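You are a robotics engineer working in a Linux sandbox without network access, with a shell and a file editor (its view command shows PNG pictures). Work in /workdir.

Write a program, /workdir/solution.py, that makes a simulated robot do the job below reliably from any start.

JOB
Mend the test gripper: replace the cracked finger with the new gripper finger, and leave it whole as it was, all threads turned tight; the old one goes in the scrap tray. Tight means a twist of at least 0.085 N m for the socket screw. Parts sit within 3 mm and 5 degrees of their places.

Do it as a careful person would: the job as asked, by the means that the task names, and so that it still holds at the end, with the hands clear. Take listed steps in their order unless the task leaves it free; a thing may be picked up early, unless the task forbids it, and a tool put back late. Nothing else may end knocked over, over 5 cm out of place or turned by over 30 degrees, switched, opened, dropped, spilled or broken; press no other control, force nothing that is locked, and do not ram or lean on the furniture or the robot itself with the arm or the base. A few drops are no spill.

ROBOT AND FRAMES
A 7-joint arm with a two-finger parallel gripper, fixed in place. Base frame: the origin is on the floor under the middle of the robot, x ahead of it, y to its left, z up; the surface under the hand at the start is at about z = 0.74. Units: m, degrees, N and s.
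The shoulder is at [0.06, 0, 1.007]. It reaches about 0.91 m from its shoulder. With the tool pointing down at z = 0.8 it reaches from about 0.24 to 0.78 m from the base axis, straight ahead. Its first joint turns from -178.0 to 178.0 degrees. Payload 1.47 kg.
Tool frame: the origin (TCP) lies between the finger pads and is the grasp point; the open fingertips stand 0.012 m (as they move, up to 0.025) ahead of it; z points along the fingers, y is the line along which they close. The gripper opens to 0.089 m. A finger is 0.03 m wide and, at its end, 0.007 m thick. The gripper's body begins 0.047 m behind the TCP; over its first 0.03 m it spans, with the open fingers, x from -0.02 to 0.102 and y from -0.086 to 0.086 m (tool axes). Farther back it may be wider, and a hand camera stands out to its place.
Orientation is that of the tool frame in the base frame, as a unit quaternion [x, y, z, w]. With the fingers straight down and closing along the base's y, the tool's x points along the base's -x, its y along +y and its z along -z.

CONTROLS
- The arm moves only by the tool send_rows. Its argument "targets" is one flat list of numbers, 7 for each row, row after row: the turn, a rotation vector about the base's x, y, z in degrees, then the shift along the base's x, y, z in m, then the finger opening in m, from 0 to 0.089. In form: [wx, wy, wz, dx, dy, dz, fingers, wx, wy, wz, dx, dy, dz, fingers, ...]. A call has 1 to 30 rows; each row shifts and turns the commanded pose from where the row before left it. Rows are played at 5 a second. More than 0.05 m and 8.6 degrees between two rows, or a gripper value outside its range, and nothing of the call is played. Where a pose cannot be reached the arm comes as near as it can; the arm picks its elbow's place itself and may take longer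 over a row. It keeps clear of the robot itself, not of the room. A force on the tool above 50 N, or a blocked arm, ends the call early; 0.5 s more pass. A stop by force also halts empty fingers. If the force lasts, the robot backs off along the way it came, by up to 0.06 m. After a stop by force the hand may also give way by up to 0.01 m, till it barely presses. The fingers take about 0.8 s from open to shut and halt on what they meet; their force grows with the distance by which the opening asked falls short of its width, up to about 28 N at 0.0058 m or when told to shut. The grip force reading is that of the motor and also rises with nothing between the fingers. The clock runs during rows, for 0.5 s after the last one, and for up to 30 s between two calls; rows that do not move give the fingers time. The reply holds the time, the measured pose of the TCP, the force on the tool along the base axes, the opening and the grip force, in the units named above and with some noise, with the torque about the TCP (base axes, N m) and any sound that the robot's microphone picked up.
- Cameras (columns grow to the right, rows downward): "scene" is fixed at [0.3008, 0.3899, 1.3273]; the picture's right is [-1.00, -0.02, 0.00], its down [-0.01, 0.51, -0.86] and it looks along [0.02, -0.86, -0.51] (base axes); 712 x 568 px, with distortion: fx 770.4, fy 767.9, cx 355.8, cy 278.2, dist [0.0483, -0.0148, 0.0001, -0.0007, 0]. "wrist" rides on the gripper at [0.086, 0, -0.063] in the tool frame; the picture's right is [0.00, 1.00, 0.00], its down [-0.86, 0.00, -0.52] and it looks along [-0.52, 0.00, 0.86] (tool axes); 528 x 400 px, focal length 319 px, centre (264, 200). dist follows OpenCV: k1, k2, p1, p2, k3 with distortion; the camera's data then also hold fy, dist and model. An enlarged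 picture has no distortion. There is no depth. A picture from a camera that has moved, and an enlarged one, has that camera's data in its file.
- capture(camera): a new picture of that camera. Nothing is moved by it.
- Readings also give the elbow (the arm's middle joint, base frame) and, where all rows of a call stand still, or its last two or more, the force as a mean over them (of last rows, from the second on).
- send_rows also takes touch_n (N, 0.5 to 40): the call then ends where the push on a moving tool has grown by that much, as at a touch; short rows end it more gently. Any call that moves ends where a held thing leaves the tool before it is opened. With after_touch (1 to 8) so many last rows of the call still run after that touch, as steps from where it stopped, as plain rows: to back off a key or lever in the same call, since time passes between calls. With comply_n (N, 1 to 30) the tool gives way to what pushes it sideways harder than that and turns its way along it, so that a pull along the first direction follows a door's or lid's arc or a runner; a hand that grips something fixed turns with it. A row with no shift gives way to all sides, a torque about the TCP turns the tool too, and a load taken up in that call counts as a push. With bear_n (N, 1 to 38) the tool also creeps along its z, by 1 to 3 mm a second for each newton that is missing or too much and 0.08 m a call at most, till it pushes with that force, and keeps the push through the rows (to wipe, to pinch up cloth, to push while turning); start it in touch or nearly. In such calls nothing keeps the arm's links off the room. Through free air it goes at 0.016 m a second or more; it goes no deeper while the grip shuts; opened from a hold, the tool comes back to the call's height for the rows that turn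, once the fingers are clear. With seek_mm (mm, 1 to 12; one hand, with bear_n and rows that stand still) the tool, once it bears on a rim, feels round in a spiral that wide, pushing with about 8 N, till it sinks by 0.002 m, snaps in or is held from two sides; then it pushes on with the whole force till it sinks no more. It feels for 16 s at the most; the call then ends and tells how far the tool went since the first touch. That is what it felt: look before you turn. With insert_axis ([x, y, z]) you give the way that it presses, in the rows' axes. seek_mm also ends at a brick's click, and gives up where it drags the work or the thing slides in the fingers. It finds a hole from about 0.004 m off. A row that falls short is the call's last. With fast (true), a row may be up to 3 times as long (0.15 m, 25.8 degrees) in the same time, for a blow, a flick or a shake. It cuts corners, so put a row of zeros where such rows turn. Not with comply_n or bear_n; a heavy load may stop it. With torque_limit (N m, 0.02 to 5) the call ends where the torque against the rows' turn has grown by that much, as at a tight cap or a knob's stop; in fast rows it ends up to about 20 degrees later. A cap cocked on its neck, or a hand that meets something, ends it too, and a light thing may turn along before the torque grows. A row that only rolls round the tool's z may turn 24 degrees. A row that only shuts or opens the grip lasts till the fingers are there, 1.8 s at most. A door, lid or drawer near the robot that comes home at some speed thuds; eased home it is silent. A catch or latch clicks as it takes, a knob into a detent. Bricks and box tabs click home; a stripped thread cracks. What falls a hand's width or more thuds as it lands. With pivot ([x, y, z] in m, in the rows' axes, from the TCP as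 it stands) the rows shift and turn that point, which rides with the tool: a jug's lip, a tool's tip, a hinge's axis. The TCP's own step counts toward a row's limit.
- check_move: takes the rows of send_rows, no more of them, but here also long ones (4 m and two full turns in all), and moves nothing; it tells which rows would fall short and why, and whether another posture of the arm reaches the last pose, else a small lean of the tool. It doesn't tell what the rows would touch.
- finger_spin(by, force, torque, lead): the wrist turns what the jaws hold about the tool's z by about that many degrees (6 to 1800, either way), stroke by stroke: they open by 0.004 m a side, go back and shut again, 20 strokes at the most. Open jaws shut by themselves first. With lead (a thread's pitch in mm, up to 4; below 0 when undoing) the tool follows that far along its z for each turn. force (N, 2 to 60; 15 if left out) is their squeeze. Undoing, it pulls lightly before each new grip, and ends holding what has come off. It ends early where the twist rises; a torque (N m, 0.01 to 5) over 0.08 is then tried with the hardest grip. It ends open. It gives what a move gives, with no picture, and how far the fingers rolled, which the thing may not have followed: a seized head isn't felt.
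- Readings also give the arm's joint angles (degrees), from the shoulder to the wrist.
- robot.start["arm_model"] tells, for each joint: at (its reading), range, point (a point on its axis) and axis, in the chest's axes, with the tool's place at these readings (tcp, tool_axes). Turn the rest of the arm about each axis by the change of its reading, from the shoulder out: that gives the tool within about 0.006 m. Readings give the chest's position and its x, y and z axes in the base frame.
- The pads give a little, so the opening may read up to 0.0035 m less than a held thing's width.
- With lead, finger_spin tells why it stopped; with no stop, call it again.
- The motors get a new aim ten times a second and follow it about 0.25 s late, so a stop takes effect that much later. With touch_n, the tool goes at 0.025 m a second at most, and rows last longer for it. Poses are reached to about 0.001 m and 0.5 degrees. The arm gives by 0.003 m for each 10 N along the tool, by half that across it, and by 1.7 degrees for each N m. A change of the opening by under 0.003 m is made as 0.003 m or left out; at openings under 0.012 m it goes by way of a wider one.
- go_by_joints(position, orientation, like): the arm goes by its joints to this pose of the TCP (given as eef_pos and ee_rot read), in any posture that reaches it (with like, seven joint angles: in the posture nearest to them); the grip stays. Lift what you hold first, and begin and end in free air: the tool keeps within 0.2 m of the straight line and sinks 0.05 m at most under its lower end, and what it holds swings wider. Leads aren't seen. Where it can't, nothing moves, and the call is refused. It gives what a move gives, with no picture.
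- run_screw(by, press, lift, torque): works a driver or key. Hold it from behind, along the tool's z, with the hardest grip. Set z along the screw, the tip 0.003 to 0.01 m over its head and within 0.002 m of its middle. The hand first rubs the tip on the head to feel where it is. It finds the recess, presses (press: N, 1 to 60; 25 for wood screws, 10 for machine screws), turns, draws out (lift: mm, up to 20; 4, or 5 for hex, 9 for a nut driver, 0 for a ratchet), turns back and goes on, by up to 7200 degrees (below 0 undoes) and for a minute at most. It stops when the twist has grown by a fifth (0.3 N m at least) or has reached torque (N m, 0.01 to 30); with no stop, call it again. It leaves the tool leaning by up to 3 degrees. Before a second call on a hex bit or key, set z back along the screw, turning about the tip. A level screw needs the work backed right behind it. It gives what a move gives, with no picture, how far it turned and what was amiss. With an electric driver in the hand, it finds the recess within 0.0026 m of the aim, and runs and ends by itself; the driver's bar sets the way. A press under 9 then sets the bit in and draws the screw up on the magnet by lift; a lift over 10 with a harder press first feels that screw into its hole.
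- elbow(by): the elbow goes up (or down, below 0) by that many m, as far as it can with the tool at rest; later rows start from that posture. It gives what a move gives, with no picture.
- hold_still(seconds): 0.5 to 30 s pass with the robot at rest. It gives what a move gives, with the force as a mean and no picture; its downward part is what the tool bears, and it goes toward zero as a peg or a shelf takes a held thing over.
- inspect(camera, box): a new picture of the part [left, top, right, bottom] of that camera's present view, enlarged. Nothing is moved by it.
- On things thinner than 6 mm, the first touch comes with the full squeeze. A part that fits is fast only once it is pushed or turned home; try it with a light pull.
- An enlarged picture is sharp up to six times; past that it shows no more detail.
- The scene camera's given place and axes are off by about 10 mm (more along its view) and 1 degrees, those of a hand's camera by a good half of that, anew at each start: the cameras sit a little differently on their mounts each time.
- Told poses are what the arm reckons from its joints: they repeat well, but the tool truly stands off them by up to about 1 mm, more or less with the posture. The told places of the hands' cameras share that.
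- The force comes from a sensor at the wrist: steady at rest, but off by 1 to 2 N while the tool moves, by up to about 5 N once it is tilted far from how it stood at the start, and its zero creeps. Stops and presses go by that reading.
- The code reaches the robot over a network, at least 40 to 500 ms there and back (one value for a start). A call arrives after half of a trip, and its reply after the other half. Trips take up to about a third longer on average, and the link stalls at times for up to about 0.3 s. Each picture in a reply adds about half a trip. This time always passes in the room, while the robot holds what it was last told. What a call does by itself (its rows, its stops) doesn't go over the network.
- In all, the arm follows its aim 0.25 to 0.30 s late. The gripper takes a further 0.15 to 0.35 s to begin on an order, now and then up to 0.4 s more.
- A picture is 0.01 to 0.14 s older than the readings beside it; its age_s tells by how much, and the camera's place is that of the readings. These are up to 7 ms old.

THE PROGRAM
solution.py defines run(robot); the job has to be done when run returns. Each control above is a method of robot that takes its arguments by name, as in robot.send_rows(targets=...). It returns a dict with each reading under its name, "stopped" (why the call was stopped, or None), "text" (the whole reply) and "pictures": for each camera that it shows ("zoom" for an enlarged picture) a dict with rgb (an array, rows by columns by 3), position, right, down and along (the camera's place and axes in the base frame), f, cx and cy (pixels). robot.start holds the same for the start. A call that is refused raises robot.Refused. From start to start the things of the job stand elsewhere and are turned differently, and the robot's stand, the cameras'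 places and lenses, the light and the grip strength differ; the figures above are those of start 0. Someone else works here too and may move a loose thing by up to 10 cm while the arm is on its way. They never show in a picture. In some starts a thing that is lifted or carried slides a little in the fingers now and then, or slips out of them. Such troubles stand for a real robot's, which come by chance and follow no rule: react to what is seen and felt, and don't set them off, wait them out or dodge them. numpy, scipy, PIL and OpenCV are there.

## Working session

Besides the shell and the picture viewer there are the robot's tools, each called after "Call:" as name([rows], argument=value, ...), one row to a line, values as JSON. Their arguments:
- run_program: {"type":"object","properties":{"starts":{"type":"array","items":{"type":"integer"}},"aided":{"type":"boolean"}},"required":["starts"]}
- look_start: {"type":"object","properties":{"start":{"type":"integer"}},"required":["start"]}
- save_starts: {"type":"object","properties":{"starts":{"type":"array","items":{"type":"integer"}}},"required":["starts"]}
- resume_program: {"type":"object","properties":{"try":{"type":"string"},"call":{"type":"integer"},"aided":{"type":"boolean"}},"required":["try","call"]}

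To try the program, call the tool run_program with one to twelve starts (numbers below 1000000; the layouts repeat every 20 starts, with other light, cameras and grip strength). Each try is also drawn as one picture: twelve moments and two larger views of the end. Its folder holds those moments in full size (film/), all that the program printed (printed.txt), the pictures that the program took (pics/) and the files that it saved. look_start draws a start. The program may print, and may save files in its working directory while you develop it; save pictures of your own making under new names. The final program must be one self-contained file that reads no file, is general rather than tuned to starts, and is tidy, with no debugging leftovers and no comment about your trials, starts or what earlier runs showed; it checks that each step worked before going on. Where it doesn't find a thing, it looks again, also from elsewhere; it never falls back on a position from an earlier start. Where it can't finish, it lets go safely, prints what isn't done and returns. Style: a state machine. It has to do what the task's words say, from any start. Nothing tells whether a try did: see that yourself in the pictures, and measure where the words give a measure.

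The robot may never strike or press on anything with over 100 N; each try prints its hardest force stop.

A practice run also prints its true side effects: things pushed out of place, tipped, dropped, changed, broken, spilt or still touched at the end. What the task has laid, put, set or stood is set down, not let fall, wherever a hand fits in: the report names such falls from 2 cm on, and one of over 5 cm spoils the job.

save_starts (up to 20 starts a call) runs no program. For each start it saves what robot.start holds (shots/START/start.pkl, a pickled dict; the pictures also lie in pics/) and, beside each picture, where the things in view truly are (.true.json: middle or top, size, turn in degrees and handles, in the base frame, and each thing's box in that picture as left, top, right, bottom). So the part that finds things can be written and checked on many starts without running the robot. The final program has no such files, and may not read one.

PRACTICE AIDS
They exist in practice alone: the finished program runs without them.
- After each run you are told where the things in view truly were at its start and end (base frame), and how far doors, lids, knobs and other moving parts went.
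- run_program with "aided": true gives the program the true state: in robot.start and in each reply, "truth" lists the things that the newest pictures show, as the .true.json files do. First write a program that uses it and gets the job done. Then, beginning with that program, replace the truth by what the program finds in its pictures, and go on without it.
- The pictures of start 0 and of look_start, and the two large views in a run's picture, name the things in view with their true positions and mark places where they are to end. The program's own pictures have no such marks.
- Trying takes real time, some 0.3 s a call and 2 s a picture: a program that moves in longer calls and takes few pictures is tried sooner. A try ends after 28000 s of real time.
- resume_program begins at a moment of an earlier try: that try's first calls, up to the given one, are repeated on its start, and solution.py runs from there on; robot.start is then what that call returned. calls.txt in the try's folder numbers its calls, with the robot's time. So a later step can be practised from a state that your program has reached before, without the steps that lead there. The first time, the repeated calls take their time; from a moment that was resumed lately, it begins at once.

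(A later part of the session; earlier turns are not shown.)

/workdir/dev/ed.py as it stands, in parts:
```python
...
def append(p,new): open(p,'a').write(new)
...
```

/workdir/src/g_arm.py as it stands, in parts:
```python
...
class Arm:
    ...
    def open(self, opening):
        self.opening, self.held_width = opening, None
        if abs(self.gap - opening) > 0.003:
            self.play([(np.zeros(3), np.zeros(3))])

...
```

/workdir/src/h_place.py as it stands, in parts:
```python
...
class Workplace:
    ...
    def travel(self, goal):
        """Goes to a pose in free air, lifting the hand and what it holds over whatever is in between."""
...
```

```bash
cd /workdir; export OMP_NUM_THREADS=1; grep -n "" runs/041_start156/notes.txt | sed -n '1,200p' | grep -v "confirm\|probe\|fit_held\|CHECK\|key_place\|see_standing" | cut -c1-170 | head -150; cat dev/lt.py; cat dev/tail.py | head -120
```

```text
1:[0 t0] FIND_GRIPPER
2:[1 t0]   search bench 0.79
3:[12 t20]   search bench 0.77
4:[12 t20] CALIBRATE
5:[28 t48]   cal [-6.9, 9.1, -4.2, -5.9, 1.8, 3.6] worst 0.2 z 792.2
6:[28 t48] SURVEY
7:[34 t60]   search red 0.89
8:[34 t60]    find the scrap tray [-22.7, 203.4, 0.0] y0.1 q[np.float64(0.63), np.float64(0.85)]
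9:[34 t60]   search cream 0.86
10:[34 t60]    find the key's block [81.7, -161.6, 0.0] y-94.3 q[np.float64(0.85), np.float64(0.95)]
11:[34 t60]   search blue 0.83
12:[34 t60]    find the new finger [-65.2, -155.4, 0.0] y92.4 q[np.float64(0.95), np.float64(0.98)]
13:[38 t73] TAKE_KEY
16:[46 t87]    take the hex key hold [-0.0, -0.0, 92.6] [-0.1, 0.0] pitch 2 
17:[47 t89] UNDO
19:[52 t98]    gauge_key [0.3, -0.5, 92.5]
20:[54 t100]    aim [-12.9, 0.5, 44.0] q0.93
21:[58 t107]    swing -75 stiff True tip [0.4, 0.3, -3.7] F[-0.1, -0.5, -0.1]
23:[64 t118]    stroke stiff False turned 198 tip [0.3, 0.1, 0.0] F[-0.9, -0.2, 2.8] T0.0
25:[71 t134]    stroke stiff False turned 561 tip [-0.2, 0.2, -0.2] F[-0.7, -0.7, 2.9] T-0.01
27:[78 t149]    stroke stiff False turned 923 tip [-0.1, -0.1, -1.1] F[-0.2, -1.6, 2.7] T0.01
29:[85 t165]    stroke stiff False turned 1285 tip [0.1, 0.3, -0.3] F[-0.9, -0.8, 3.3] T-0.01
31:[92 t181]    stroke stiff False turned 1646 tip [0.2, 0.0, -0.4] F[-1.2, -0.3, 3.8] T0.0
32:[93 t181]    see_key_lean lean [0.8, 0.0] 
33:[94 t183] UNDO
34:[97 t194] !! Dropped it slipped out of the fingers q0.90 s0.83
36:[104 t209]    spot the hex key [-78.0, -58.6, 14.0] y100 n93
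37:[108 t222]    locate the hex key mid [-117.3, -63.3, 12.0] up [0.28, 0.96, 0.04] y98.0 q0.94
39:[108 t222] FETCH_STRAY
41:[117 t252]    take the hex key hold [-49.6, -0.0, 22.6] [57.2, 0.0] pitch 0 
42:[122 t264]    lay [-170.0, -29.0, 8.0] y-180
44:[127 t274]    locate the hex key mid [-170.8, -80.8, 7.5] up [-0.0, -1.0, -0.0] y-179.8 q0.88
46:[127 t274] FETCH_STRAY
48:[134 t290]    take the hex key hold [34.5, 0.0, 50.8] [-47.1, -0.0] pitch 35 
49:[135 t292] STOW_KEY
52:[148 t320]    locate the hex key mid [81.1, -188.4, 56.1] up [-0.01, 0.0, 1.0] y160.4 q0.96
54:[148 t320] TAKE_KEY
57:[160 t338]    take the hex key hold [-1.0, -0.0, 93.9] [0.3, 0.0] pitch 0 
58:[161 t340] UNDO
60:[166 t351]    gauge_key [-0.5, -0.7, 100.6]
61:[168 t353]    aim [-13.4, 0.2, 48.6] q0.91
62:[171 t359]    swing 75 stiff False tip [0.8, 0.4, -3.2] F[2.5, 1.0, 1.1]
63:[172 t361]    swing 40 stiff False tip [0.4, -0.1, -3.8] F[1.0, 0.8, 3.1]
64:[173 t367]    swing 185 stiff False tip [0.7, -0.1, -3.7] F[0.0, -1.2, 2.7]
65:[174 t367]    see_key_lean lean [0.1, -0.0] 
66:[175 t369] UNDO
68:[180 t377]    gauge_key [0.7, -0.8, 100.5]
69:[182 t379]    aim [12.7, 0.0, 44.0] q1.00
70:[185 t385]    swing -75 stiff False tip [0.5, 1.1, -1.2] F[1.1, 1.5, 4.7]
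71:[186 t388]    swing -75 stiff True tip [1.3, 0.7, -3.8] F[0.8, 0.1, 0.8]
73:[193 t402]    stroke stiff False turned 317 tip [0.4, 0.4, 0.1] F[0.4, -0.3, 3.4] T-0.01
75:[200 t418]    stroke stiff False turned 682 tip [0.2, 0.5, -0.3] F[1.0, 1.0, 3.5] T0.0
77:[207 t434]    stroke stiff False turned 1043 tip [0.4, 0.3, -0.1] F[1.2, 0.1, 3.6] T0.0
79:[214 t450]    stroke stiff False turned 1405 tip [-0.2, 0.4, -0.1] F[0.0, -0.7, 0.9] T0.0
81:[221 t464]    stroke stiff False turned 1587 tip [1.4, -0.0, -0.1] F[0.5, -0.1, 3.2] T0.0
83:[228 t479]    stroke stiff False turned 1949 tip [0.1, 0.1, -0.4] F[0.1, -0.3, 4.0] T0.01
84:[229 t479]    see_key_lean lean [0.4, -0.0] 
85:[230 t481] STOW_KEY
90:[245 t508]    locate the hex key mid [80.3, -188.2, 56.3] up [0.0, 0.01, 1.0] y-4.5 q0.98
92:[245 t508] TAKE_SCREW
93:[254 t531]    measure_screws [[-0.1, 0.2, 4.1], [-0.3, 0.3, 4.0]]  yaw 0.11
94:[260 t543]    take the front screw hold [-3.2, 0.0, 36.9] [0.3, -0.0] pitch 0 
95:[261 t545] INSERT_SCREW
101:[275 t570]    locate the front screw mid [-63.5, -168.6, 10.4] up [-0.0, -0.0, 1.0] y92.4 q0.86
102:[275 t570]    screw_place new finger
103:[275 t570] TAKE_SCREW
104:[284 t594]    measure_screws [[-0.3, 0.6, 4.3]]  yaw 0.11
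105:[289 t605]    take the rear screw hold [1.7, -0.0, 36.6] [0.1, 0.0] pitch 0 
106:[290 t607] INSERT_SCREW
107:[291 t610] !! Dropped it slipped out of the fingers q0.89 s0.22
108:[291 t610] EMPTY_HAND
110:[304 t652]    spot the rear screw [-209.3, 62.6, 6.0] y4 n72
111:[308 t664]    locate the rear screw mid [-203.7, 61.3, 2.8] up [-0.02, 0.96, 0.27] y-117.7 q0.89
112:[308 t664]    screw_place astray
113:[308 t664] FETCH_STRAY
114:[314 t692]    take the rear screw hold [17.2, -0.0, 26.2] [-55.2, 0.0] pitch 0 
115:[319 t704]    lay [-170.0, 80.4, 2.9] y-180
116:[319 t704] UNWIND
118:[332 t732]    locate the rear screw mid [-170.2, 69.9, 4.1] up [-0.0, -0.99, 0.16] y179.8 q0.86
119:[332 t732]    screw_place astray
120:[332 t732] FETCH_STRAY
121:[339 t750]    take the rear screw hold [-5.6, -0.0, 39.4] [-15.7, 0.0] pitch 65 
122:[340 t752] INSERT_SCREW
128:[354 t777]    locate the rear screw mid [-64.8, -144.1, 10.5] up [0.0, -0.0, 1.0] y-177.6 q0.94
129:[354 t777]    screw_place new finger
130:[354 t777] UNWIND
131:[360 t791] TAKE_OLD
132:[369 t808]    take the cracked finger hold [41.3, 0.0, 32.3] [0.0, -0.0] pitch 0 
133:[370 t810] SCRAP_OLD
135:[376 t821]    lay [18.6, 202.6, 3.0] y0
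137:[381 t831]    locate the cracked finger mid [-19.2, 203.9, 13.4] up [-0.0, -0.01, 1.0] y0.7 q0.97
138:[381 t831]    old_place tray
139:[381 t831] TAKE_NEW
141:[393 t856]    take the new finger hold [40.5, -0.0, 31.8] [0.2, 0.0] pitch 0 
142:[394 t857] FIT_NEW
145:[411 t894]    locate the new finger mid [-37.6, 2.6, 37.4] up [-0.01, 0.01, 1.0] y0.2 q0.92
146:[411 t894]    new_place channel
148:[415 t902]    locate the front screw mid [-12.3, -0.7, 37.9] up [0.1, -0.1, 0.99] y-5.3 q0.82
149:[415 t902]    screw_place started
151:[419 t912]    locate the rear screw mid [12.8, 0.3, 37.7] up [-0.01, 0.0, 1.0] y0.3 q0.89
152:[419 t912]    screw_place started
153:[419 t912] TAKE_KEY
154:[423 t922]    measure_screws [[-0.2, 0.0, 4.5], [-0.3, -0.1, 4.1]]  yaw 0.11
157:[432 t937]    take the hex key hold [0.0, 0.0, 92.6] [-0.1, -0.0] pitch 0 
158:[433 t939] TIGHTEN
160:[438 t950]    gauge_key [0.5, -0.7, 92.6]
161:[440 t952]    aim [-13.2, 0.2, 48.5] q0.86
162:[443 t958]    swing -75 stiff False tip [-0.2, 0.7, -0.6] F[-0.1, -0.8, 1.6]
163:[452 t973]    swing -75 stiff False tip [2.0, 0.3, -0.0] F[-0.1, -0.8, 1.7]
164:[459 t985]    swing -75 stiff False tip [-1.5, 0.0, 0.6] F[0.0, -0.7, 1.5]
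165:[465 t997]    swing -75 stiff False tip [0.7, -1.1, 0.3] F[-0.2, -0.8, 1.6]
166:[471 t1008]    swing -75 stiff False tip [-0.1, 1.5, 0.8] F[-0.2, -0.9, 1.6]
167:[477 t1020]    swing -75 stiff False tip [-1.2, -1.0, 0.3] F[0.0, -0.8, 1.6]
168:[482 t1030]    swing -75 stiff False tip [0.5, 1.3, 0.6] F[0.2, -0.8, 1.7]
169:[484 t1035] !! Trouble the key did not go into the front screw q0.86 s0.75
170:[484 t1035] TIGHTEN
172:[489 t1043]    gauge_key [0.5, -0.3, 92.4]
173:[491 t1044]    aim [-13.3, 0.1, 48.5] q0.84
174:[494 t1051]    swing -75 stiff False tip [-1.0, -0.3, 0.8] F[0.0, -0.8, 1.8]
175:[499 t1061]    swing -75 stiff False tip [0.7, 0.6, 0.8] F[0.1, -0.7, 1.8]
176:[504 t1071]    swing -75 stiff False tip [-1.0, -0.3, 0.7] F[0.0, -0.9, 1.6]
177:[509 t1082]    swing -75 stiff False tip [0.9, -0.2, 0.2] F[0.0, -0.6, 1.8]
178:[514 t1092]    swing -75 stiff False tip [-0.6, 1.0, 1.5] F[-0.1, -0.6, 1.8]
179:[515 t1093] !! Trouble the key did not go into the front screw q0.84 s0.75
180:[515 t1093] STOW_KEY
185:[532 t1121]    locate the hex key mid [78.7, -187.3, 56.0] up [0.02, -0.01, 1.0] y-4.6 q0.97
187:[532 t1121] TAKE_KEY
188:[536 t1132]    measure_screws [[0.0, -0.0, 3.6], [-0.1, 0.2, 4.0]]  yaw 0.11
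191:[545 t1147]    take the hex key hold [0.0, -0.0, 92.4] [-0.3, 0.0] pitch 2 
192:[546 t1149] TIGHTEN
194:[551 t1160]    gauge_key [1.2, -1.1, 92.5]
195:[553 t1162]    aim [-13.1, -0.0, 47.6] q0.86
196:[556 t1169]    swing -75 stiff False tip [1.2, 0.5, 1.3] F[0.0, -0.9, 1.8]
197:[557 t1170] !! Trouble the key did not go into the front screw q0.86 s0.75
198:[557 t1170] TIGHTEN
200:[562 t1179]    gauge_key [1.3, -0.6, 92.4]
import json,sys
L=[json.loads(l) for l in open(f'runs/{sys.argv[1]}/log.jsonl')]
for e in L[int(sys.argv[2]):int(sys.argv[3]) if len(sys.argv)>3 else None]:
    r=e['reply']
    if 'eef_pos' in r: print(e['n'],len(e['args'].get('targets',[]))//7,r['eef_pos'],r['finger_gap'],r['ft_force'],(r['stopped'] or '')[:50])


# ================================================================ dev only
import json, pickle, traceback
DEV = dict(n=0, tag='', T={}, looks=[], fits=[], t=0.0)
NOTE = open('notes.txt', 'w')
def note(*a):
    NOTE.write(f"[{DEV['n']} t{DEV['t']:.0f}] " + ' '.join(str(x) for x in a) + '\n'); NOTE.flush()
def mm(v): return np.round(np.asarray(v) * 1000, 1).tolist()
class Logged:
    def __init__(s, robot):
        s._r = robot; s.start = robot.start; s.Refused = robot.Refused; s.f = open('log.jsonl', 'w')
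    def __getattr__(s, name):
        fn = getattr(s._r, name)
        def call(**k):
            r = fn(**k); DEV['n'] += 1; DEV['t'] = r.get('t', DEV['t']); T = {}
            for t in r.get('truth', []) or []: T.setdefault(t['name'], []).append(t)
            DEV['T'].update(T); DEV['last'] = r
            d = {a: b for a, b in r.items() if a != 'pictures'}
            s.f.write(json.dumps({'n': DEV['n'], 'tag': DEV['tag'], 'call': name, 'args': k, 'reply': d}, default=lambda x: np.asarray(x).tolist()) + '\n'); s.f.flush()
            for l in r.get('text', '').split('\n'):
                if 'heard' in l: note('  ', l[:80])
            return r
        return call
_look = Eye.look
def look(self, at=None, width=None):
    v = _look(self, at, width); v.n = DEV['n']; p = list(DEV['last']['pictures'].values())[0]
    DEV['looks'].append(dict(n=v.n, tag=DEV['tag'], cam={k: x for k, x in p.items() if k != 'rgb'}, cal=self.error.copy(), tool=(self.arm.pose.p, self.arm.pose.R), gap=self.arm.gap, truth=DEV['last'].get('truth'),
                             hold=(JOB.held.name, JOB.hold.p, JOB.hold.R) if JOB.held else None, frame=(JOB.frame.p, JOB.frame.R) if JOB.frame else None))
    return v
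Eye.look = look
_fit = fit_shape
def fit_shape(views, parts, *a):
    pose, share = _fit(views, parts, *a)
    if not DEV.get('quiet'): keep(views, parts, pose, share)
    return pose, share
def keep(views, parts, pose, share):
    DEV['fits'].append(dict(n=DEV['n'], tag=DEV['tag'], share=share, pose=(pose.p, pose.R), px=[(v.n, np.concatenate([v.project(pose(p[v.shows(pose(p))])) for _, p, _ in outline(v, pose, parts)] + [np.zeros((0, 2))]).astype(np.float16)) for v in views]))
    DEV['share'] = share
_best = fit_best
def fit_best(views, parts, *a):
    DEV['quiet'] = True; pose, share = _best(views, parts, *a); DEV['quiet'] = False
    keep(views, parts, pose, share); return pose, share
_free = fit_freely
def fit_freely(views, parts, *a):
    DEV['quiet'] = True; pose, share = _free(views, parts, *a); DEV['quiet'] = False
    keep(views, parts, pose, share); return pose, share
_search = search
def search(views, marks, *a, **k):
    pose, score = _search(views, marks, *a, **k); DEV['score'] = score
    if DEV['tag'] != 'check_thing' and len(views) > 1 or marks is GRIPPER_MARKS: note('  search', marks[0][0], round(score, 2))
    return pose, score
_mount = fit_mount
def fit_mount(*a):
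    r = _mount(*a); note('  cal', mm(r[0]), 'worst', mm(r[2]), 'z', mm(r[1].p[2])); return r
def spy(cls, name, after=None):
    fn = getattr(cls, name)
    def call(self, *a, **k):
        r = fn(self, *a, **k)
        try: note('  ', name, after(self, r, *a) if after else '')
        except Exception as e: note('  ', name, 'spy failed', repr(e))
        return r
    setattr(cls, name, call)
def state(name):
    fn = getattr(Job, name)
    def call(self):
        DEV['tag'] = name
        if name != 'plan': note(name.upper())
        try: return fn(self)
        except Exception as e: note('!!', type(e).__name__, e, f"q{DEV.get('share', 0):.2f} s{DEV.get('score', 0):.2f}"); raise
    call.__name__ = name; setattr(Job, name, call)
lean = lambda R: np.round(np.degrees(R[:2, 2]), 1).tolist()
def true_hold(job):
    n = {'the hex key': 'hex key', 'the new finger': 'gripper finger', 'the cracked finger': 'cracked finger'}.get(job.held.name, 'socket screw')
    if n not in DEV['T']: return ''
    c = min((np.array(t['centre']) for t in DEV['T'][n]), key=lambda c: np.linalg.norm(c - job.arm.pose.p))
    return f'true centre {mm(job.arm.pose.local(c))}'
def true_of(job, thing):
    n = {'the hex key': 'hex key', 'the new finger': 'gripper finger', 'the cracked finger': 'cracked finger'}.get(thing.name, 'socket screw')
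    mid = thing.pose((thing.corners.min(0) + thing.corners.max(0)) / 2)
    if n not in DEV['T']: return f'mid {mm(job.frame.local(mid))}'
    t = min(DEV['T'][n], key=lambda t: np.linalg.norm(t['centre'] - mid))
    return f"mid {mm(job.frame.local(mid))} true {mm(job.frame.local(t['centre']))} tilt {t.get('tilt')}"
spy(Workplace, 'fit_held', lambda s, r, *a: f"{mm(r.p)} was {mm(s.hold.p)} lean {lean(r.R)} q{DEV['share']:.2f} {true_hold(s)}")
spy(Workplace, 'see_key_lean', lambda s, r: f"lean {lean(s.hold.R)} {true_hold(s)}")
spy(Driver, 'aim', lambda s, r, *a: f"{mm(s.work.frame.local(s.top))} q{DEV['share']:.2f}")
spy(Workplace, 'probe', lambda s, r, *a: mm(r))
spy(Workplace, 'gauge_key', lambda s, r, *a: mm(s.hold.p))
spy(Workplace, 'take', lambda s, r, t, *a: f"{t.name} hold {mm(s.hold.p)} {lean(s.hold.R)} pitch {np.degrees(np.arccos(min(1, -s.arm.pose.R[2, 2]))):.0f} {true_hold(s)}")
spy(Workplace, 'spot', lambda s, r, t: f"{t.name} {mm(s.frame.local(r[0](t.fall.middle)))} y{wrap(r[0].yaw - s.frame.yaw):.0f} n{len(r)}")
spy(Workplace, 'locate', lambda s, r, t: f"{t.name} {true_of(s, t)} up {np.round(t.pose.R[2], 2).tolist()} y{wrap(t.pose.yaw - s.frame.yaw):.1f} q{DEV['share']:.2f}")
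spy(Workplace, 'lay', lambda s, r, p, *a: f"{mm(s.frame.local(p.p))} y{wrap(p.yaw - s.frame.yaw):.0f}")
for n in ('key_place', 'old_place', 'new_place', 'screw_place'): spy(Job, n, lambda s, r, *a: r)
spy(Workplace, 'confirm', lambda s, r, t, *a: f"{t.name} {mm(s.frame.local(t.pose.p))} y{wrap(t.pose.yaw - s.frame.yaw):.1f} q{DEV['share']:.2f}")
spy(Workplace, 'find', lambda s, r, t, *a: f"{t.name} {mm(s.frame.local(t.pose.p))} y{wrap(t.pose.yaw - s.frame.yaw):.1f} q{[round(f['share'], 2) for f in DEV['fits'][-2:]]}")
spy(Job, 'measure_screws', lambda s, r: f"{[mm(s.frame.local(s.screws[x].pose.p) - [x, 0, 0.023]) for x in r]}  yaw {s.frame.yaw:.2f}")
spy(Workplace, 'see_standing_key', lambda s, r, *a: f"lean {lean(r.R)} s{DEV['score']:.2f} q{DEV['share']:.2f} true tilt {DEV['T'].get('hex key', [{}])[0].get('tilt')}")
spy(Driver, 'swing', lambda s, r, *a: f"{a[0]:.0f} stiff {r} tip {mm((s.work.held_pose().p - s.top) @ s.work.frame.R)} F{DEV['last']['ft_force']}")
spy(Driver, 'stroke', lambda s, r, *a: f"stiff {r} turned {s.turned:.0f} tip {mm(s.work.held_pose().p - s.socket())} F{DEV['last']['ft_force']} T{s.arm.torque[2]}")
spy(Driver, 'do_up', lambda s, r: f"T{s.arm.torque[2]}")
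for name in 'find_gripper calibrate survey plan take_key undo tighten unwind stow_key take_screw insert_screw take_old scrap_old turn_new take_new fit_new check_thing fetch_stray fetch_new empty_hand put_down finish clear_hand'.split(): state(name)
def run(robot):
    global JOB
    JOB = Job(Logged(robot))
    try: JOB.run()
    except Exception: print(traceback.format_exc()[-330:])
    finally: pickle.dump({k: DEV[k] for k in ('looks', 'fits')}, open('meta.pkl', 'wb')); print('t', DEV['t'], 'calls', DEV['n'])
```

```bash
cd /workdir; export OMP_NUM_THREADS=1; python3 dev/fv.py 041_start156 4 400 411 413 415 423 440 491 553 631
```

```text
(no output)
```

```bash
cd /workdir; python3 - <<'E'
import json
L=[json.loads(l) for l in open('runs/041_start156/log.jsonl')]
for n in (441,442,443,450,451,452,57,56,170,171,184,185):
    e=L[n-1]; a={k:v for k,v in e['args'].items() if k!='targets'}
    print(n,len(e['args'].get('targets',[]))//7,a); print('   ',e['reply']['text'].replace('\n',' | ')[:520])
E
```

```text
441 1 {}
    t: 953.2 | eef_pos: [0.463, -0.1639, 0.8892] | ee_rot: [0.44, 0.898, 0.001, 0.002] | ft_force: [-0.2, -0.8, 1.3] | wrist_torque: [0.14, -0.02, -0.01] | finger_gap: 0.0156 | grip_force: 27.9 | joint angles: [-17.1, -0.8, -5.1, 131.6, 0.0, 49.0, -150.0] | elbow: [0.104, -0.019, 1.301] | joints allow a turn about the tool's z of: [320.0, -20.0] | chest position: [-0.0001, 0.0, 1.0071] | chest axes: [[1.0, 0.0, 0.0], [0.0, 1.0, 0.0], [0.0, 0.0, 1.0]]
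442 4 {'bear_n': 4, 'insert_axis': [0, 0, -1]}
    t: 954.9 | eef_pos: [0.4632, -0.1641, 0.8868] | ee_rot: [0.44, 0.898, 0.001, 0.002] | ft_force: [-0.2, -0.7, 1.4] | mean force: [-0.08, -0.85, 1.36] | wrist_torque: [0.14, -0.02, -0.01] | finger_gap: 0.0156 | grip_force: 27.7 | joint angles: [-17.1, -0.6, -5.1, 131.8, 0.0, 48.6, -150.0] | elbow: [0.1059, -0.019, 1.301] | joints allow a turn about the tool's z of: [320.0, -20.0] | chest position: [-0.0001, 0.0, 1.0071] | chest axes: [[1.0, 0.0, 0.0], [0.0, 1.0, 0.0], [0.0, 0.0, 1.0]]
443 10 {'bear_n': 4, 'insert_axis': [0, 0, -1], 'pivot': [-0.0003963195146866605, -2.32738673213162e-05, -0.09260145226303318], 'torque_limit': 0.12}
    t: 957.8 | eef_pos: [0.4628, -0.1637, 0.8805] | ee_rot: [0.896, 0.444, -0.002, 0.001] | ft_force: [-0.1, -0.8, 1.6] | wrist_torque: [0.14, -0.01, 0.0] | finger_gap: 0.0156 | grip_force: 27.5 | joint angles: [-16.9, 0.1, -5.2, 132.1, -0.3, 47.8, -74.5] | elbow: [0.109, -0.02, 1.3] | joints allow a turn about the tool's z of: [250.0, -100.0] | chest position: [-0.0001, 0.0, 1.0071] | chest axes: [[1.0, 0.0, 0.0], [0.0, 1.0, 0.0], [0.0, 0.0, 1.0]]
450 1 {}
    t: 968.0 | eef_pos: [0.4647, -0.164, 0.8882] | ee_rot: [0.438, 0.899, 0.0, 0.001] | ft_force: [-0.2, -0.8, 1.3] | wrist_torque: [0.15, -0.02, -0.01] | finger_gap: 0.0156 | grip_force: 27.6 | joint angles: [-15.8, -0.5, -6.3, 131.3, -0.1, 49.0, -150.0] | elbow: [0.1061, -0.0191, 1.3] | joints allow a turn about the tool's z of: [320.0, -20.0] | chest position: [-0.0001, 0.0, 1.0071] | chest axes: [[1.0, 0.0, 0.0], [0.0, 1.0, 0.0], [0.0, 0.0, 1.0]]
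451 4 {'bear_n': 4, 'insert_axis': [0, 0, -1]}
    t: 969.7 | eef_pos: [0.4647, -0.1638, 0.8861] | ee_rot: [0.438, 0.899, 0.0, 0.002] | ft_force: [-0.3, -1.1, 1.6] | mean force: [-0.17, -0.85, 1.43] | wrist_torque: [0.19, -0.04, -0.01] | finger_gap: 0.0156 | grip_force: 28.4 | joint angles: [-15.8, -0.3, -6.3, 131.5, -0.1, 48.6, -150.0] | elbow: [0.107, -0.0191, 1.3] | joints allow a turn about the tool's z of: [320.0, -20.0] | chest position: [-0.0001, 0.0, 1.0071] | chest axes: [[1.0, 0.0, 0.0], [0.0, 1.0, 0.0], [0.0, 0.0, 1.0]]
452 10 {'bear_n': 4, 'insert_axis': [0, 0, -1], 'pivot': [-0.0004773244847255942, -0.00019245888897942431, -0.09260087306805354], 'torque_limit': 0.12}
    t: 972.6 | eef_pos: [0.4647, -0.1644, 0.881] | ee_rot: [0.896, 0.445, 0.0, 0.0] | ft_force: [-0.1, -0.8, 1.7] | wrist_torque: [0.14, -0.03, 0.0] | finger_gap: 0.0156 | grip_force: 27.6 | joint angles: [-15.4, 0.4, -6.7, 131.6, 0.0, 48.0, -75.0] | elbow: [0.1111, -0.0201, 1.3] | joints allow a turn about the tool's z of: [250.0, -100.0] | chest position: [-0.0001, 0.0, 1.0071] | chest axes: [[1.0, 0.0, 0.0], [0.0, 1.0, 0.0], [0.0, 0.0, 1.0]]
57 4 {'bear_n': 4, 'insert_axis': [0, 0, -1]}
    t: 104.1 | eef_pos: [0.4624, -0.1643, 0.8775] | ee_rot: [0.987, 0.158, 0.0, 0.0] | ft_force: [-0.2, -0.2, -0.2] | mean force: [-0.09, -0.33, -0.18] | wrist_torque: [0.04, -0.03, 0.01] | finger_gap: 0.0156 | grip_force: 28.0 | joint angles: [-2.6, 0.4, -19.7, 132.3, 0.2, 47.4, -40.5] | elbow: [0.111, -0.02, 1.3002] | joints allow a turn about the tool's z of: [210.0, -130.0] | chest position: [-0.0001, 0.0, 1.0071] | chest axes: [[1.0, 0.0, 0.0], [0.0, 1.0, 0.0], [0.0, 0.0, 1.0]]
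56 1 {}
    t: 102.5 | eef_pos: [0.4625, -0.1642, 0.8842] | ee_rot: [0.987, 0.158, 0.0, 0.0] | ft_force: [-0.1, -0.2, -0.3] | wrist_torque: [0.04, -0.01, 0.0] | finger_gap: 0.0156 | grip_force: 28.4 | joint angles: [-2.5, -0.3, -19.7, 131.8, -0.1, 48.5, -40.3] | elbow: [0.1071, -0.0199, 1.3001] | joints allow a turn about the tool's z of: [210.0, -130.0] | chest position: [-0.0001, 0.0, 1.0071] | chest axes: [[1.0, 0.0, 0.0], [0.0, 1.0, 0.0], [0.0, 0.0, 1.0]]
170 4 {'bear_n': 4, 'insert_axis': [0, 0, -1]}
    t: 356.0 | eef_pos: [0.4621, -0.1636, 0.894] | ee_rot: [-0.068, 0.998, -0.001, -0.001] | ft_force: [0.0, -0.6, 0.4] | mean force: [0.05, -0.55, 0.45] | wrist_torque: [0.11, -0.01, 0.01] | finger_gap: 0.0156 | grip_force: 27.4 | joint angles: [11.1, -1.6, -33.0, 131.3, -1.3, 50.1, 151.2] | elbow: [0.101, -0.0209, 1.3009] | joints allow a turn about the tool's z of: [20.0, -320.0] | chest position: [-0.0001, 0.0, 1.0071] | chest axes: [[1.0, 0.0, 0.0], [0.0, 1.0, 0.0], [0.0, 0.0, 1.0]]
171 10 {'bear_n': 4, 'insert_axis': [0, 0, -1], 'pivot': [0.00043040963888113515, -0.0008190507290315452, -0.10060419216544159], 'torque_limit': 0.12}
    t: 358.9 | eef_pos: [0.4615, -0.164, 0.886] | ee_rot: [-0.663, 0.748, -0.003, 0.003] | ft_force: [2.5, 1.0, 1.1] | wrist_torque: [0.26, -0.26, 0.0] | finger_gap: 0.0156 | grip_force: 28.4 | joint angles: [10.5, -1.1, -32.8, 132.4, -0.6, 48.1, 75.1] | elbow: [0.1031, -0.0211, 1.3009] | joints allow a turn about the tool's z of: [100.0, -250.0] | chest position: [0.0, 0.0, 1.0071] | chest axes: [[1.0, 0.0, -0.0001], [0.0, 1.0, 0.0], [0.0001, 0.0, 1.0]]
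184 4 {'bear_n': 4, 'insert_axis': [0, 0, -1]}
    t: 382.3 | eef_pos: [0.4889, -0.163, 0.8888] | ee_rot: [0.445, 0.896, -0.003, 0.002] | ft_force: [-0.1, -0.6, 0.4] | mean force: [-0.03, -0.59, 0.45] | wrist_torque: [0.12, -0.03, 0.01] | finger_gap: 0.0156 | grip_force: 27.5 | joint angles: [7.4, 3.9, -28.3, 126.7, 1.8, 49.7, -149.3] | elbow: [0.129, -0.0164, 1.2959] | joints allow a turn about the tool's z of: [320.0, -20.0] | chest position: [-0.0001, 0.0, 1.0071] | chest axes: [[1.0, 0.0, 0.0], [0.0, 1.0, 0.0], [0.0, 0.0, 1.0]]
185 10 {'bear_n': 4, 'insert_axis': [0, 0, -1], 'pivot': [-0.0009440434480528781, -0.0006343559339887228, -0.10049443244878908], 'torque_limit': 0.12}
    t: 385.2 | eef_pos: [0.4895, -0.1637, 0.8833] | ee_rot: [0.898, 0.439, -0.003, 0.0] | ft_force: [1.1, 1.5, 4.7] | wrist_torque: [0.28, -0.09, 0.0] | finger_gap: 0.0156 | grip_force: 27.9 | joint angles: [9.2, 5.0, -30.4, 126.4, 3.0, 49.5, -75.2] | elbow: [0.134, -0.015, 1.295] | joints allow a turn about the tool's z of: [250.0, -100.0] | chest position: [-0.0002, 0.0001, 1.0071] | chest axes: [[1.0, 0.0, 0.0], [0.0, 1.0, -0.0001], [0.0, 0.0001, 1.0]]
```

View /workdir/dev/m.png

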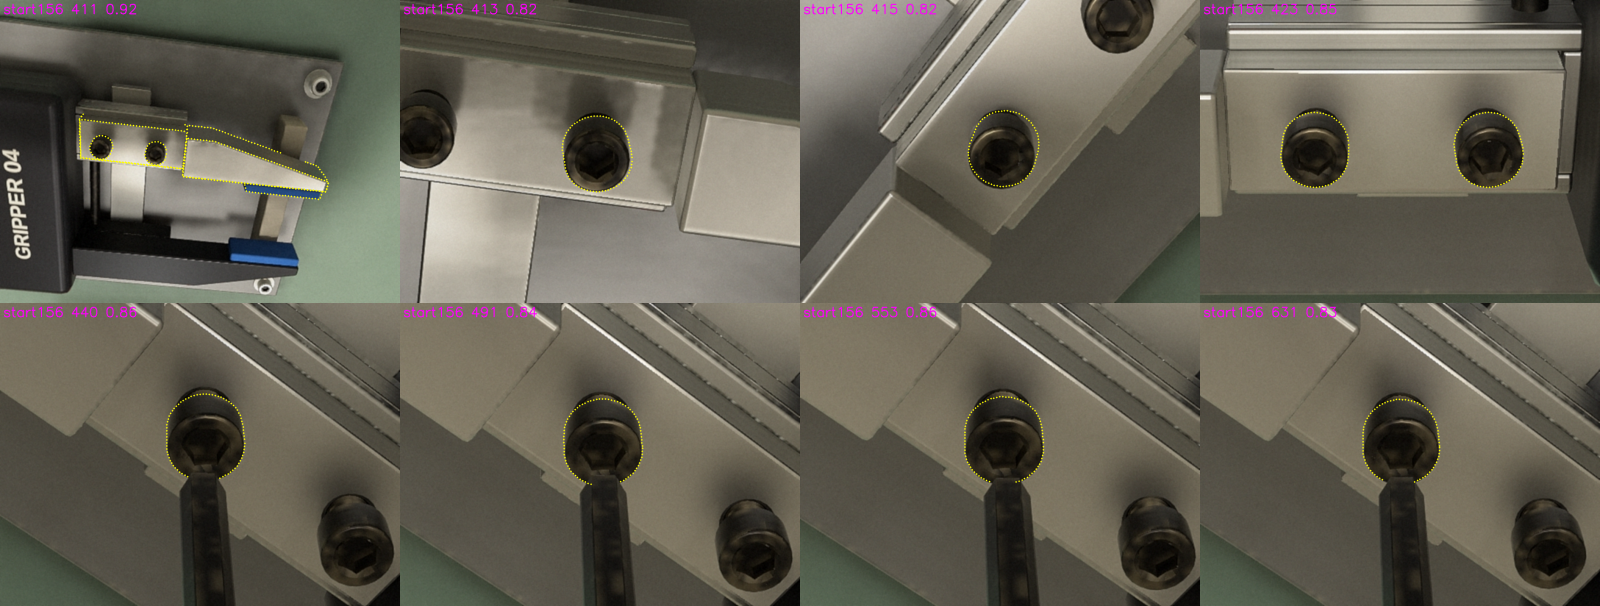

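```bash
cd /workdir
python3 - <<'E'
import json,glob,numpy as np
from scipy.spatial.transform import Rotation
for d in sorted(glob.glob('runs/04[01]_*')+glob.glob('runs/036_*')):
    try: L=[json.loads(l) for l in open(d+'/log.jsonl')]
    except: continue
    Z=[]
    for e in L:
        r=e['reply']
        if 'eef_pos' in r and r['finger_gap']>0.08 and r['eef_pos'][2]>0.87 and not r['stopped']:
            R=Rotation.from_quat(r['ee_rot']).as_matrix()
            if R[2,2]<-0.999: Z.append((r['t'],*r['ft_force'],r['wrist_torque'][2]))
    Z=np.array(Z)
    print(d[5:],'t',int(Z[-1,0]),'z',[float(Z[np.argmin(abs(Z[:,0]-t)),3]) for t in (100,300,500,700,900,1200,1700)],'xy',Z[-1,1:3],'Tz',np.round([Z[:,4].min(),Z[:,4].max()],2))
E
```

```text
036_start103 t 947 z [-0.3, -0.3, -0.4, -0.3, -0.3, -0.6, -0.6] xy [ 0.5 -0.1] Tz [-0.02  0.02]
036_start107 t 756 z [0.0, -0.1, -0.1, 0.0, -0.1, -0.1, -0.1] xy [ 0.2 -0.4] Tz [-0.02  0.01]
036_start112 t 852 z [0.0, -0.4, 0.0, 0.3, -0.1, -0.1, -0.1] xy [1.6 0.3] Tz [-0.02  0.02]
036_start115 t 720 z [0.1, 0.0, 0.0, -0.2, -0.1, -0.1, -0.1] xy [-0.3  0.9] Tz [-0.02  0.01]
036_start122 t 850 z [0.0, 0.1, -0.2, -0.2, -0.8, -0.8, -0.8] xy [-0.8  0.6] Tz [-0.03  0.01]
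036_start125 t 858 z [-0.4, -0.8, -0.2, 0.3, 0.3, 0.3, 0.3] xy [0.4 0.3] Tz [0.   0.02]
036_start45 t 884 z [-0.2, -0.2, -0.2, -0.1, -0.4, -0.4, -0.4] xy [0.3 0.5] Tz [-0.02  0.02]
036_start5 t 1112 z [0.3, -0.2, 0.3, 0.5, 0.4, 0.3, 0.3] xy [0.7 1.5] Tz [-0.01  0.02]
036_start65 t 921 z [0.6, 1.6, 1.6, 1.9, 1.3, 1.4, 1.4] xy [ 0.1 -0.2] Tz [-0.01  0.02]
036_start96 t 822 z [-0.4, -0.1, 0.1, -0.1, -0.2, -0.2, -0.2] xy [0.5 0.2] Tz [-0.01  0.03]
036_start97 t 945 z [0.1, 0.1, -0.2, -0.2, -0.2, -0.4, -0.4] xy [ 0.  -0.2] Tz [-0.02  0.02]
036_start98 t 852 z [0.2, 0.5, 0.8, 0.8, 0.3, 0.3, 0.3] xy [ 0.  -0.7] Tz [-0.01  0.02]
040_start137 t 773 z [-0.1, 0.1, -0.4, -0.8, -0.7, -0.7, -0.7] xy [ 0.2 -0.9] Tz [-0.05  0.  ]
040_start138 t 823 z [-0.2, 0.1, -0.2, -0.2, -0.1, -0.1, -0.1] xy [-0.1  0.1] Tz [-0.02  0.02]
040_start139 t 1008 z [0.0, 0.0, -0.2, -0.2, -0.1, 0.1, 0.1] xy [ 0.1 -0.2] Tz [-0.02  0.02]
040_start140 t 845 z [-0.1, 0.0, 0.2, -0.4, -0.6, -0.6, -0.6] xy [0.2 0.1] Tz [-0.01  0.02]
040_start141 t 817 z [0.1, 0.0, -0.1, -0.2, -0.5, -0.5, -0.5] xy [ 0.1 -0.2] Tz [-0.02  0.01]
040_start142 t 947 z [-0.1, -0.1, -0.1, 0.0, -0.2, -0.2, -0.2] xy [-0.2  0.4] Tz [-0.01  0.03]
040_start143 t 979 z [-0.2, 0.0, -0.2, -0.2, 0.5, 0.3, 0.3] xy [ 0.8 -0.5] Tz [-0.01  0.04]
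040_start144 t 1770 z [0.2, 0.5, 0.3, -0.1, -0.2, 0.2, 0.1] xy [0.5 1. ] Tz [-0.02  0.02]
040_start145 t 1071 z [-0.7, -0.6, -0.6, -0.6, -0.5, -0.2, -0.2] xy [0.2 0.3] Tz [-0.02  0.01]
040_start146 t 884 z [0.2, 0.1, -0.3, -0.3, -0.3, -0.3, -0.3] xy [-0.5  0.3] Tz [-0.01  0.04]
040_start147 t 845 z [0.0, 0.2, 0.5, 0.6, 0.3, 0.3, 0.3] xy [-0.5 -0.2] Tz [-0.03  0.02]
040_start148 t 860 z [0.2, 0.6, 0.8, 1.5, 0.7, 0.7, 0.7] xy [ 0.2 -0.3] Tz [-0.02  0.01]
041_start143 t 820 z [-0.3, 0.2, -0.2, -0.2, -0.1, -0.1, -0.1] xy [ 0.5 -1. ] Tz [-0.01  0.04]
041_start144 t 1369 z [0.2, 0.6, 0.3, 0.0, 0.0, 0.3, 0.0] xy [1.3 0.7] Tz [-0.01  0.02]
041_start149 t 802 z [0.2, 0.3, 0.0, 0.0, -0.3, -0.3, -0.3] xy [-0.8 -0.4] Tz [-0.02  0.01]
041_start150 t 938 z [0.0, -0.1, 0.0, -0.2, 0.2, -0.2, -0.2] xy [ 0.  -0.4] Tz [0.   0.03]
041_start151 t 925 z [-0.2, 0.5, 0.5, 0.6, 0.8, 0.4, 0.4] xy [ 0.2 -0.1] Tz [-0.03  0.01]
041_start152 t 986 z [-0.5, -0.2, -0.2, -0.4, -0.2, -0.4, -0.4] xy [-0.5  0.5] Tz [-0.02  0.01]
041_start153 t 811 z [0.4, 0.3, 0.4, 0.8, 0.6, 0.6, 0.6] xy [-0.3 -0.9] Tz [-0.02  0.01]
041_start154 t 800 z [0.0, 0.0, -0.2, -0.4, -0.2, -0.2, -0.2] xy [-0.2  0. ] Tz [-0.01  0.02]
041_start155 t 736 z [0.1, 0.1, -0.5, -0.3, -0.2, -0.2, -0.2] xy [ 0.1 -0.1] Tz [-0.02  0.01]
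041_start156 t 1638 z [0.0, 0.8, 1.1, 1.4, 1.7, 1.7, 2.1] xy [-0.7  0.1] Tz [-0.02  0.02]
041_start157 t 892 z [0.1, -0.1, -0.2, 0.5, 0.0, 0.0, 0.0] xy [0.8 0.3] Tz [-0.02  0.02]
041_start158 t 824 z [-0.1, -0.2, -0.6, -0.1, -0.6, -0.6, -0.6] xy [0.3 0.2] Tz [-0.02  0.01]
```

```bash
cd /workdir; cat dev/t31.py; cat dev/fv.py; cat dev/ed.py; cat dev/build.sh; ls dev | tr '\n' ' '; ls runs | sed 's/_.*//' | uniq -c | tr '\n' ' '
```

```text
exec(open('/workdir/dev/fv.py').read().split("if __name__")[0])
run='041_start155'; vs=[view(run,n) for n in (268,270)]; F=Pose(*vs[0].meta['frame'])
parts=screw_shape(); fall=SCREW_FALL; patch=F(-0.1706,-0.0059,0.006); res=[]
for yaw,roll in product(fall.yaws,fall.rolls):
    R=turn(UP,yaw+F.yaw-41)@turn([1,0,0],roll); st=Pose(patch-R@fall.middle,R)
    pose,q=fit_freely(vs,parts,[st],0,lambda p:True); res.append((q,yaw,roll,pose))
res.sort(key=lambda r:-r[0]); ims=[]
for q,y,r,p in res[:8]: print(round(q,2),y,r,np.round(p.R[2],2),np.round(F.local(p(0,0,0.0105))*1000,1),'low',round((p(np.concatenate([x.corners for x in parts]))[:,2].min()-BENCH)*1000,1))
best=[r for r in res if r[2]==82][0]; print(best[:3])
mont('/workdir/dev/m.png',[draw(v,best[3],parts) for v in vs],2,600)
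ims=[]
for pose in (res[0][3],best[3]):
  for v in vs:
    im=draw(v)
    for look,pts,nr in outline(v,pose,parts):
        at=v.project(pose(pts)); px=np.median(v.pose.local(pose(pts))[:,2])/v.f
        out,s=find_edges(v,look,at,nr,max(2.0,0.0006/px))
        print(look,len(pts),'strong',(s>0.048).mean().round(2),'near',(np.abs(out*px)<0.0004).mean().round(2),'median strength',np.median(s).round(2),'px',round(px*1000,3))
        for a,o,k in zip(at,out,s): cv2.circle(im,tuple(int(2*c) for c in a),3,(0,255,0) if k>0.048 and abs(o*px)<0.0004 else (0,255,255) if k>0.048 else (0,0,255),-1)
    ims.append(im[150:650,200:850])
mont('/workdir/dev/m.png',ims,4,400)
# fv.py RUN cols width n1 n2 ... : draws the last fit made with the picture of call n (n+ = best fit)
exec(open('/workdir/dev/off.py').read())
def picture(run,n):
    m=pickle.load(open(f'/workdir/runs/{run}/meta.pkl','rb')); i=[l['n'] for l in m['looks']].index(n)
    return cv2.imread([f for f in sorted(glob.glob(f'/workdir/runs/{run}/pics/*.png'),key=lambda f:int(f.split('/')[-1].split('_')[0])) if '/000_' not in f and 'scene' not in f][i])
def view(run,n):
    m=pickle.load(open(f'/workdir/runs/{run}/meta.pkl','rb')); l=[l for l in m['looks'] if l['n']==n][0]
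    v=View(dict(l['cam'],rgb=picture(run,n)[:,:,::-1]),l['cal']); v.tool=Pose(*l['tool']); v.meta=l; v.T={}
    v.screens=[Part(None,v.tool(b)) for b in hand_shape(l['gap'])[:6]]
    for t in l['truth'] or []: v.T.setdefault(t['name'],[]).append(t)
    return v
if __name__=='__main__':
    ims=[]; run=sys.argv[1]
    for a in sys.argv[4:]:
        if ':' in a: run,a=a.split(':')
        m=pickle.load(open(f'/workdir/runs/{run}/meta.pkl','rb'))
        n=int(a); im=cv2.resize(picture(run,n),None,fx=2,fy=2,interpolation=cv2.INTER_CUBIC)
        fs=[(f['share'],px) for f in m['fits'] for k,px in f['px'] if k==n]
        for f in fs[-3:]:
            for q in np.float32(f[1]): cv2.circle(im,tuple(int(round((c+0.5)*2-0.5)) for c in q),2,(0,255,255),-1)
        cv2.putText(im,f"{run[4:]} {n} {fs[-1][0]:.2f}" if fs else f'{run[4:]} {n}',(8,36),0,1.2,(255,0,255),2); ims.append(im)
    mont('/workdir/dev/m.png',ims,int(sys.argv[2]),int(sys.argv[3]))
def sub(p,a,b,n=1):
    s=open(p).read(); assert s.count(a)>=1,(p,a); s=s.replace(a,b) if n==0 else s.replace(a,b,n); open(p,'w').write(s)
def between(p,a,b,new):
    s=open(p).read(); i=s.index(a); j=s.index(b,i) if b else len(s); open(p,'w').write(s[:i]+new+s[j:])
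def append(p,new): open(p,'a').write(new)
A,B,D,E,F,G,H,I,J=('/workdir/src/'+x+'.py' for x in('a_head','b_base','d_fit','e_shapes','f_find','g_arm','h_place','i_key','j_job'))
#!/bin/bash
# build.sh [final]
cd /workdir
python3 - "$1" <<'P'
import glob,sys
s='\n\n'.join(open(f).read().strip('\n')+'\n' for f in sorted(glob.glob('src/*.py')))
if sys.argv[1]!='final': s+=open('dev/tail.py').read()
open('solution.py','w').write(s); compile(s,'solution.py','exec'); print(len(s.split('\n')),'lines')
P
base.py build.sh bx.sh cals.pkl drops.py dry.py ed.py emb.py ex1.py ex10.py ex2.py ex3.py ex4.py ex5.py ex6.py ex7.py ex8.py ex9.py ex_115.py ex_drag.py ex_fit.py exl.py exlib.py exs.py fin.py fitlog.py fl.py fore.py fv.py head.py heads.py heldkey.py lay.py lean.py lg.py lt.py m.png m1.png mkex.py mont.py off.py old pk.py plate.py qs.py rec.py rec_key.txt rec_screw.txt sc0.png sc1.png sc2.png sc3.png seatfit.py slides.py sol_017.py sol_018.py sol_019.py sol_020.py sol_021.py sol_022.py sol_023.py sp.py sp2.py spot.py src_015 src_016b src_018 src_030 src_036 t1.py t10.py t11.py t12.py t13.py t14.py t15.py t16.py t17.py t2.py t20.py t21.py t22.py t23.py t24.py t25.py t26.py t27.py t28.py t29.py t3.py t30.py t31.py t4.py t5.py t6.py t7.py t8.py t9.py tail.py tip.py tq.py tr.py turns.py vis.py wr.png       1 002       1 003       1 004       1 005       4 006      10 007       6 008       6 009       6 010       6 011       4 012       2 013       4 014      10 015      10 016      10 017      12 018      12 019      12 020      12 021      12 022      12 023      12 024      12 025       1 026       1 027       1 028      12 029      12 030       1 031       1 032       1 033       1 034       1 035      12 036       1 037       1 038      12 039      12 040      12 041 
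```

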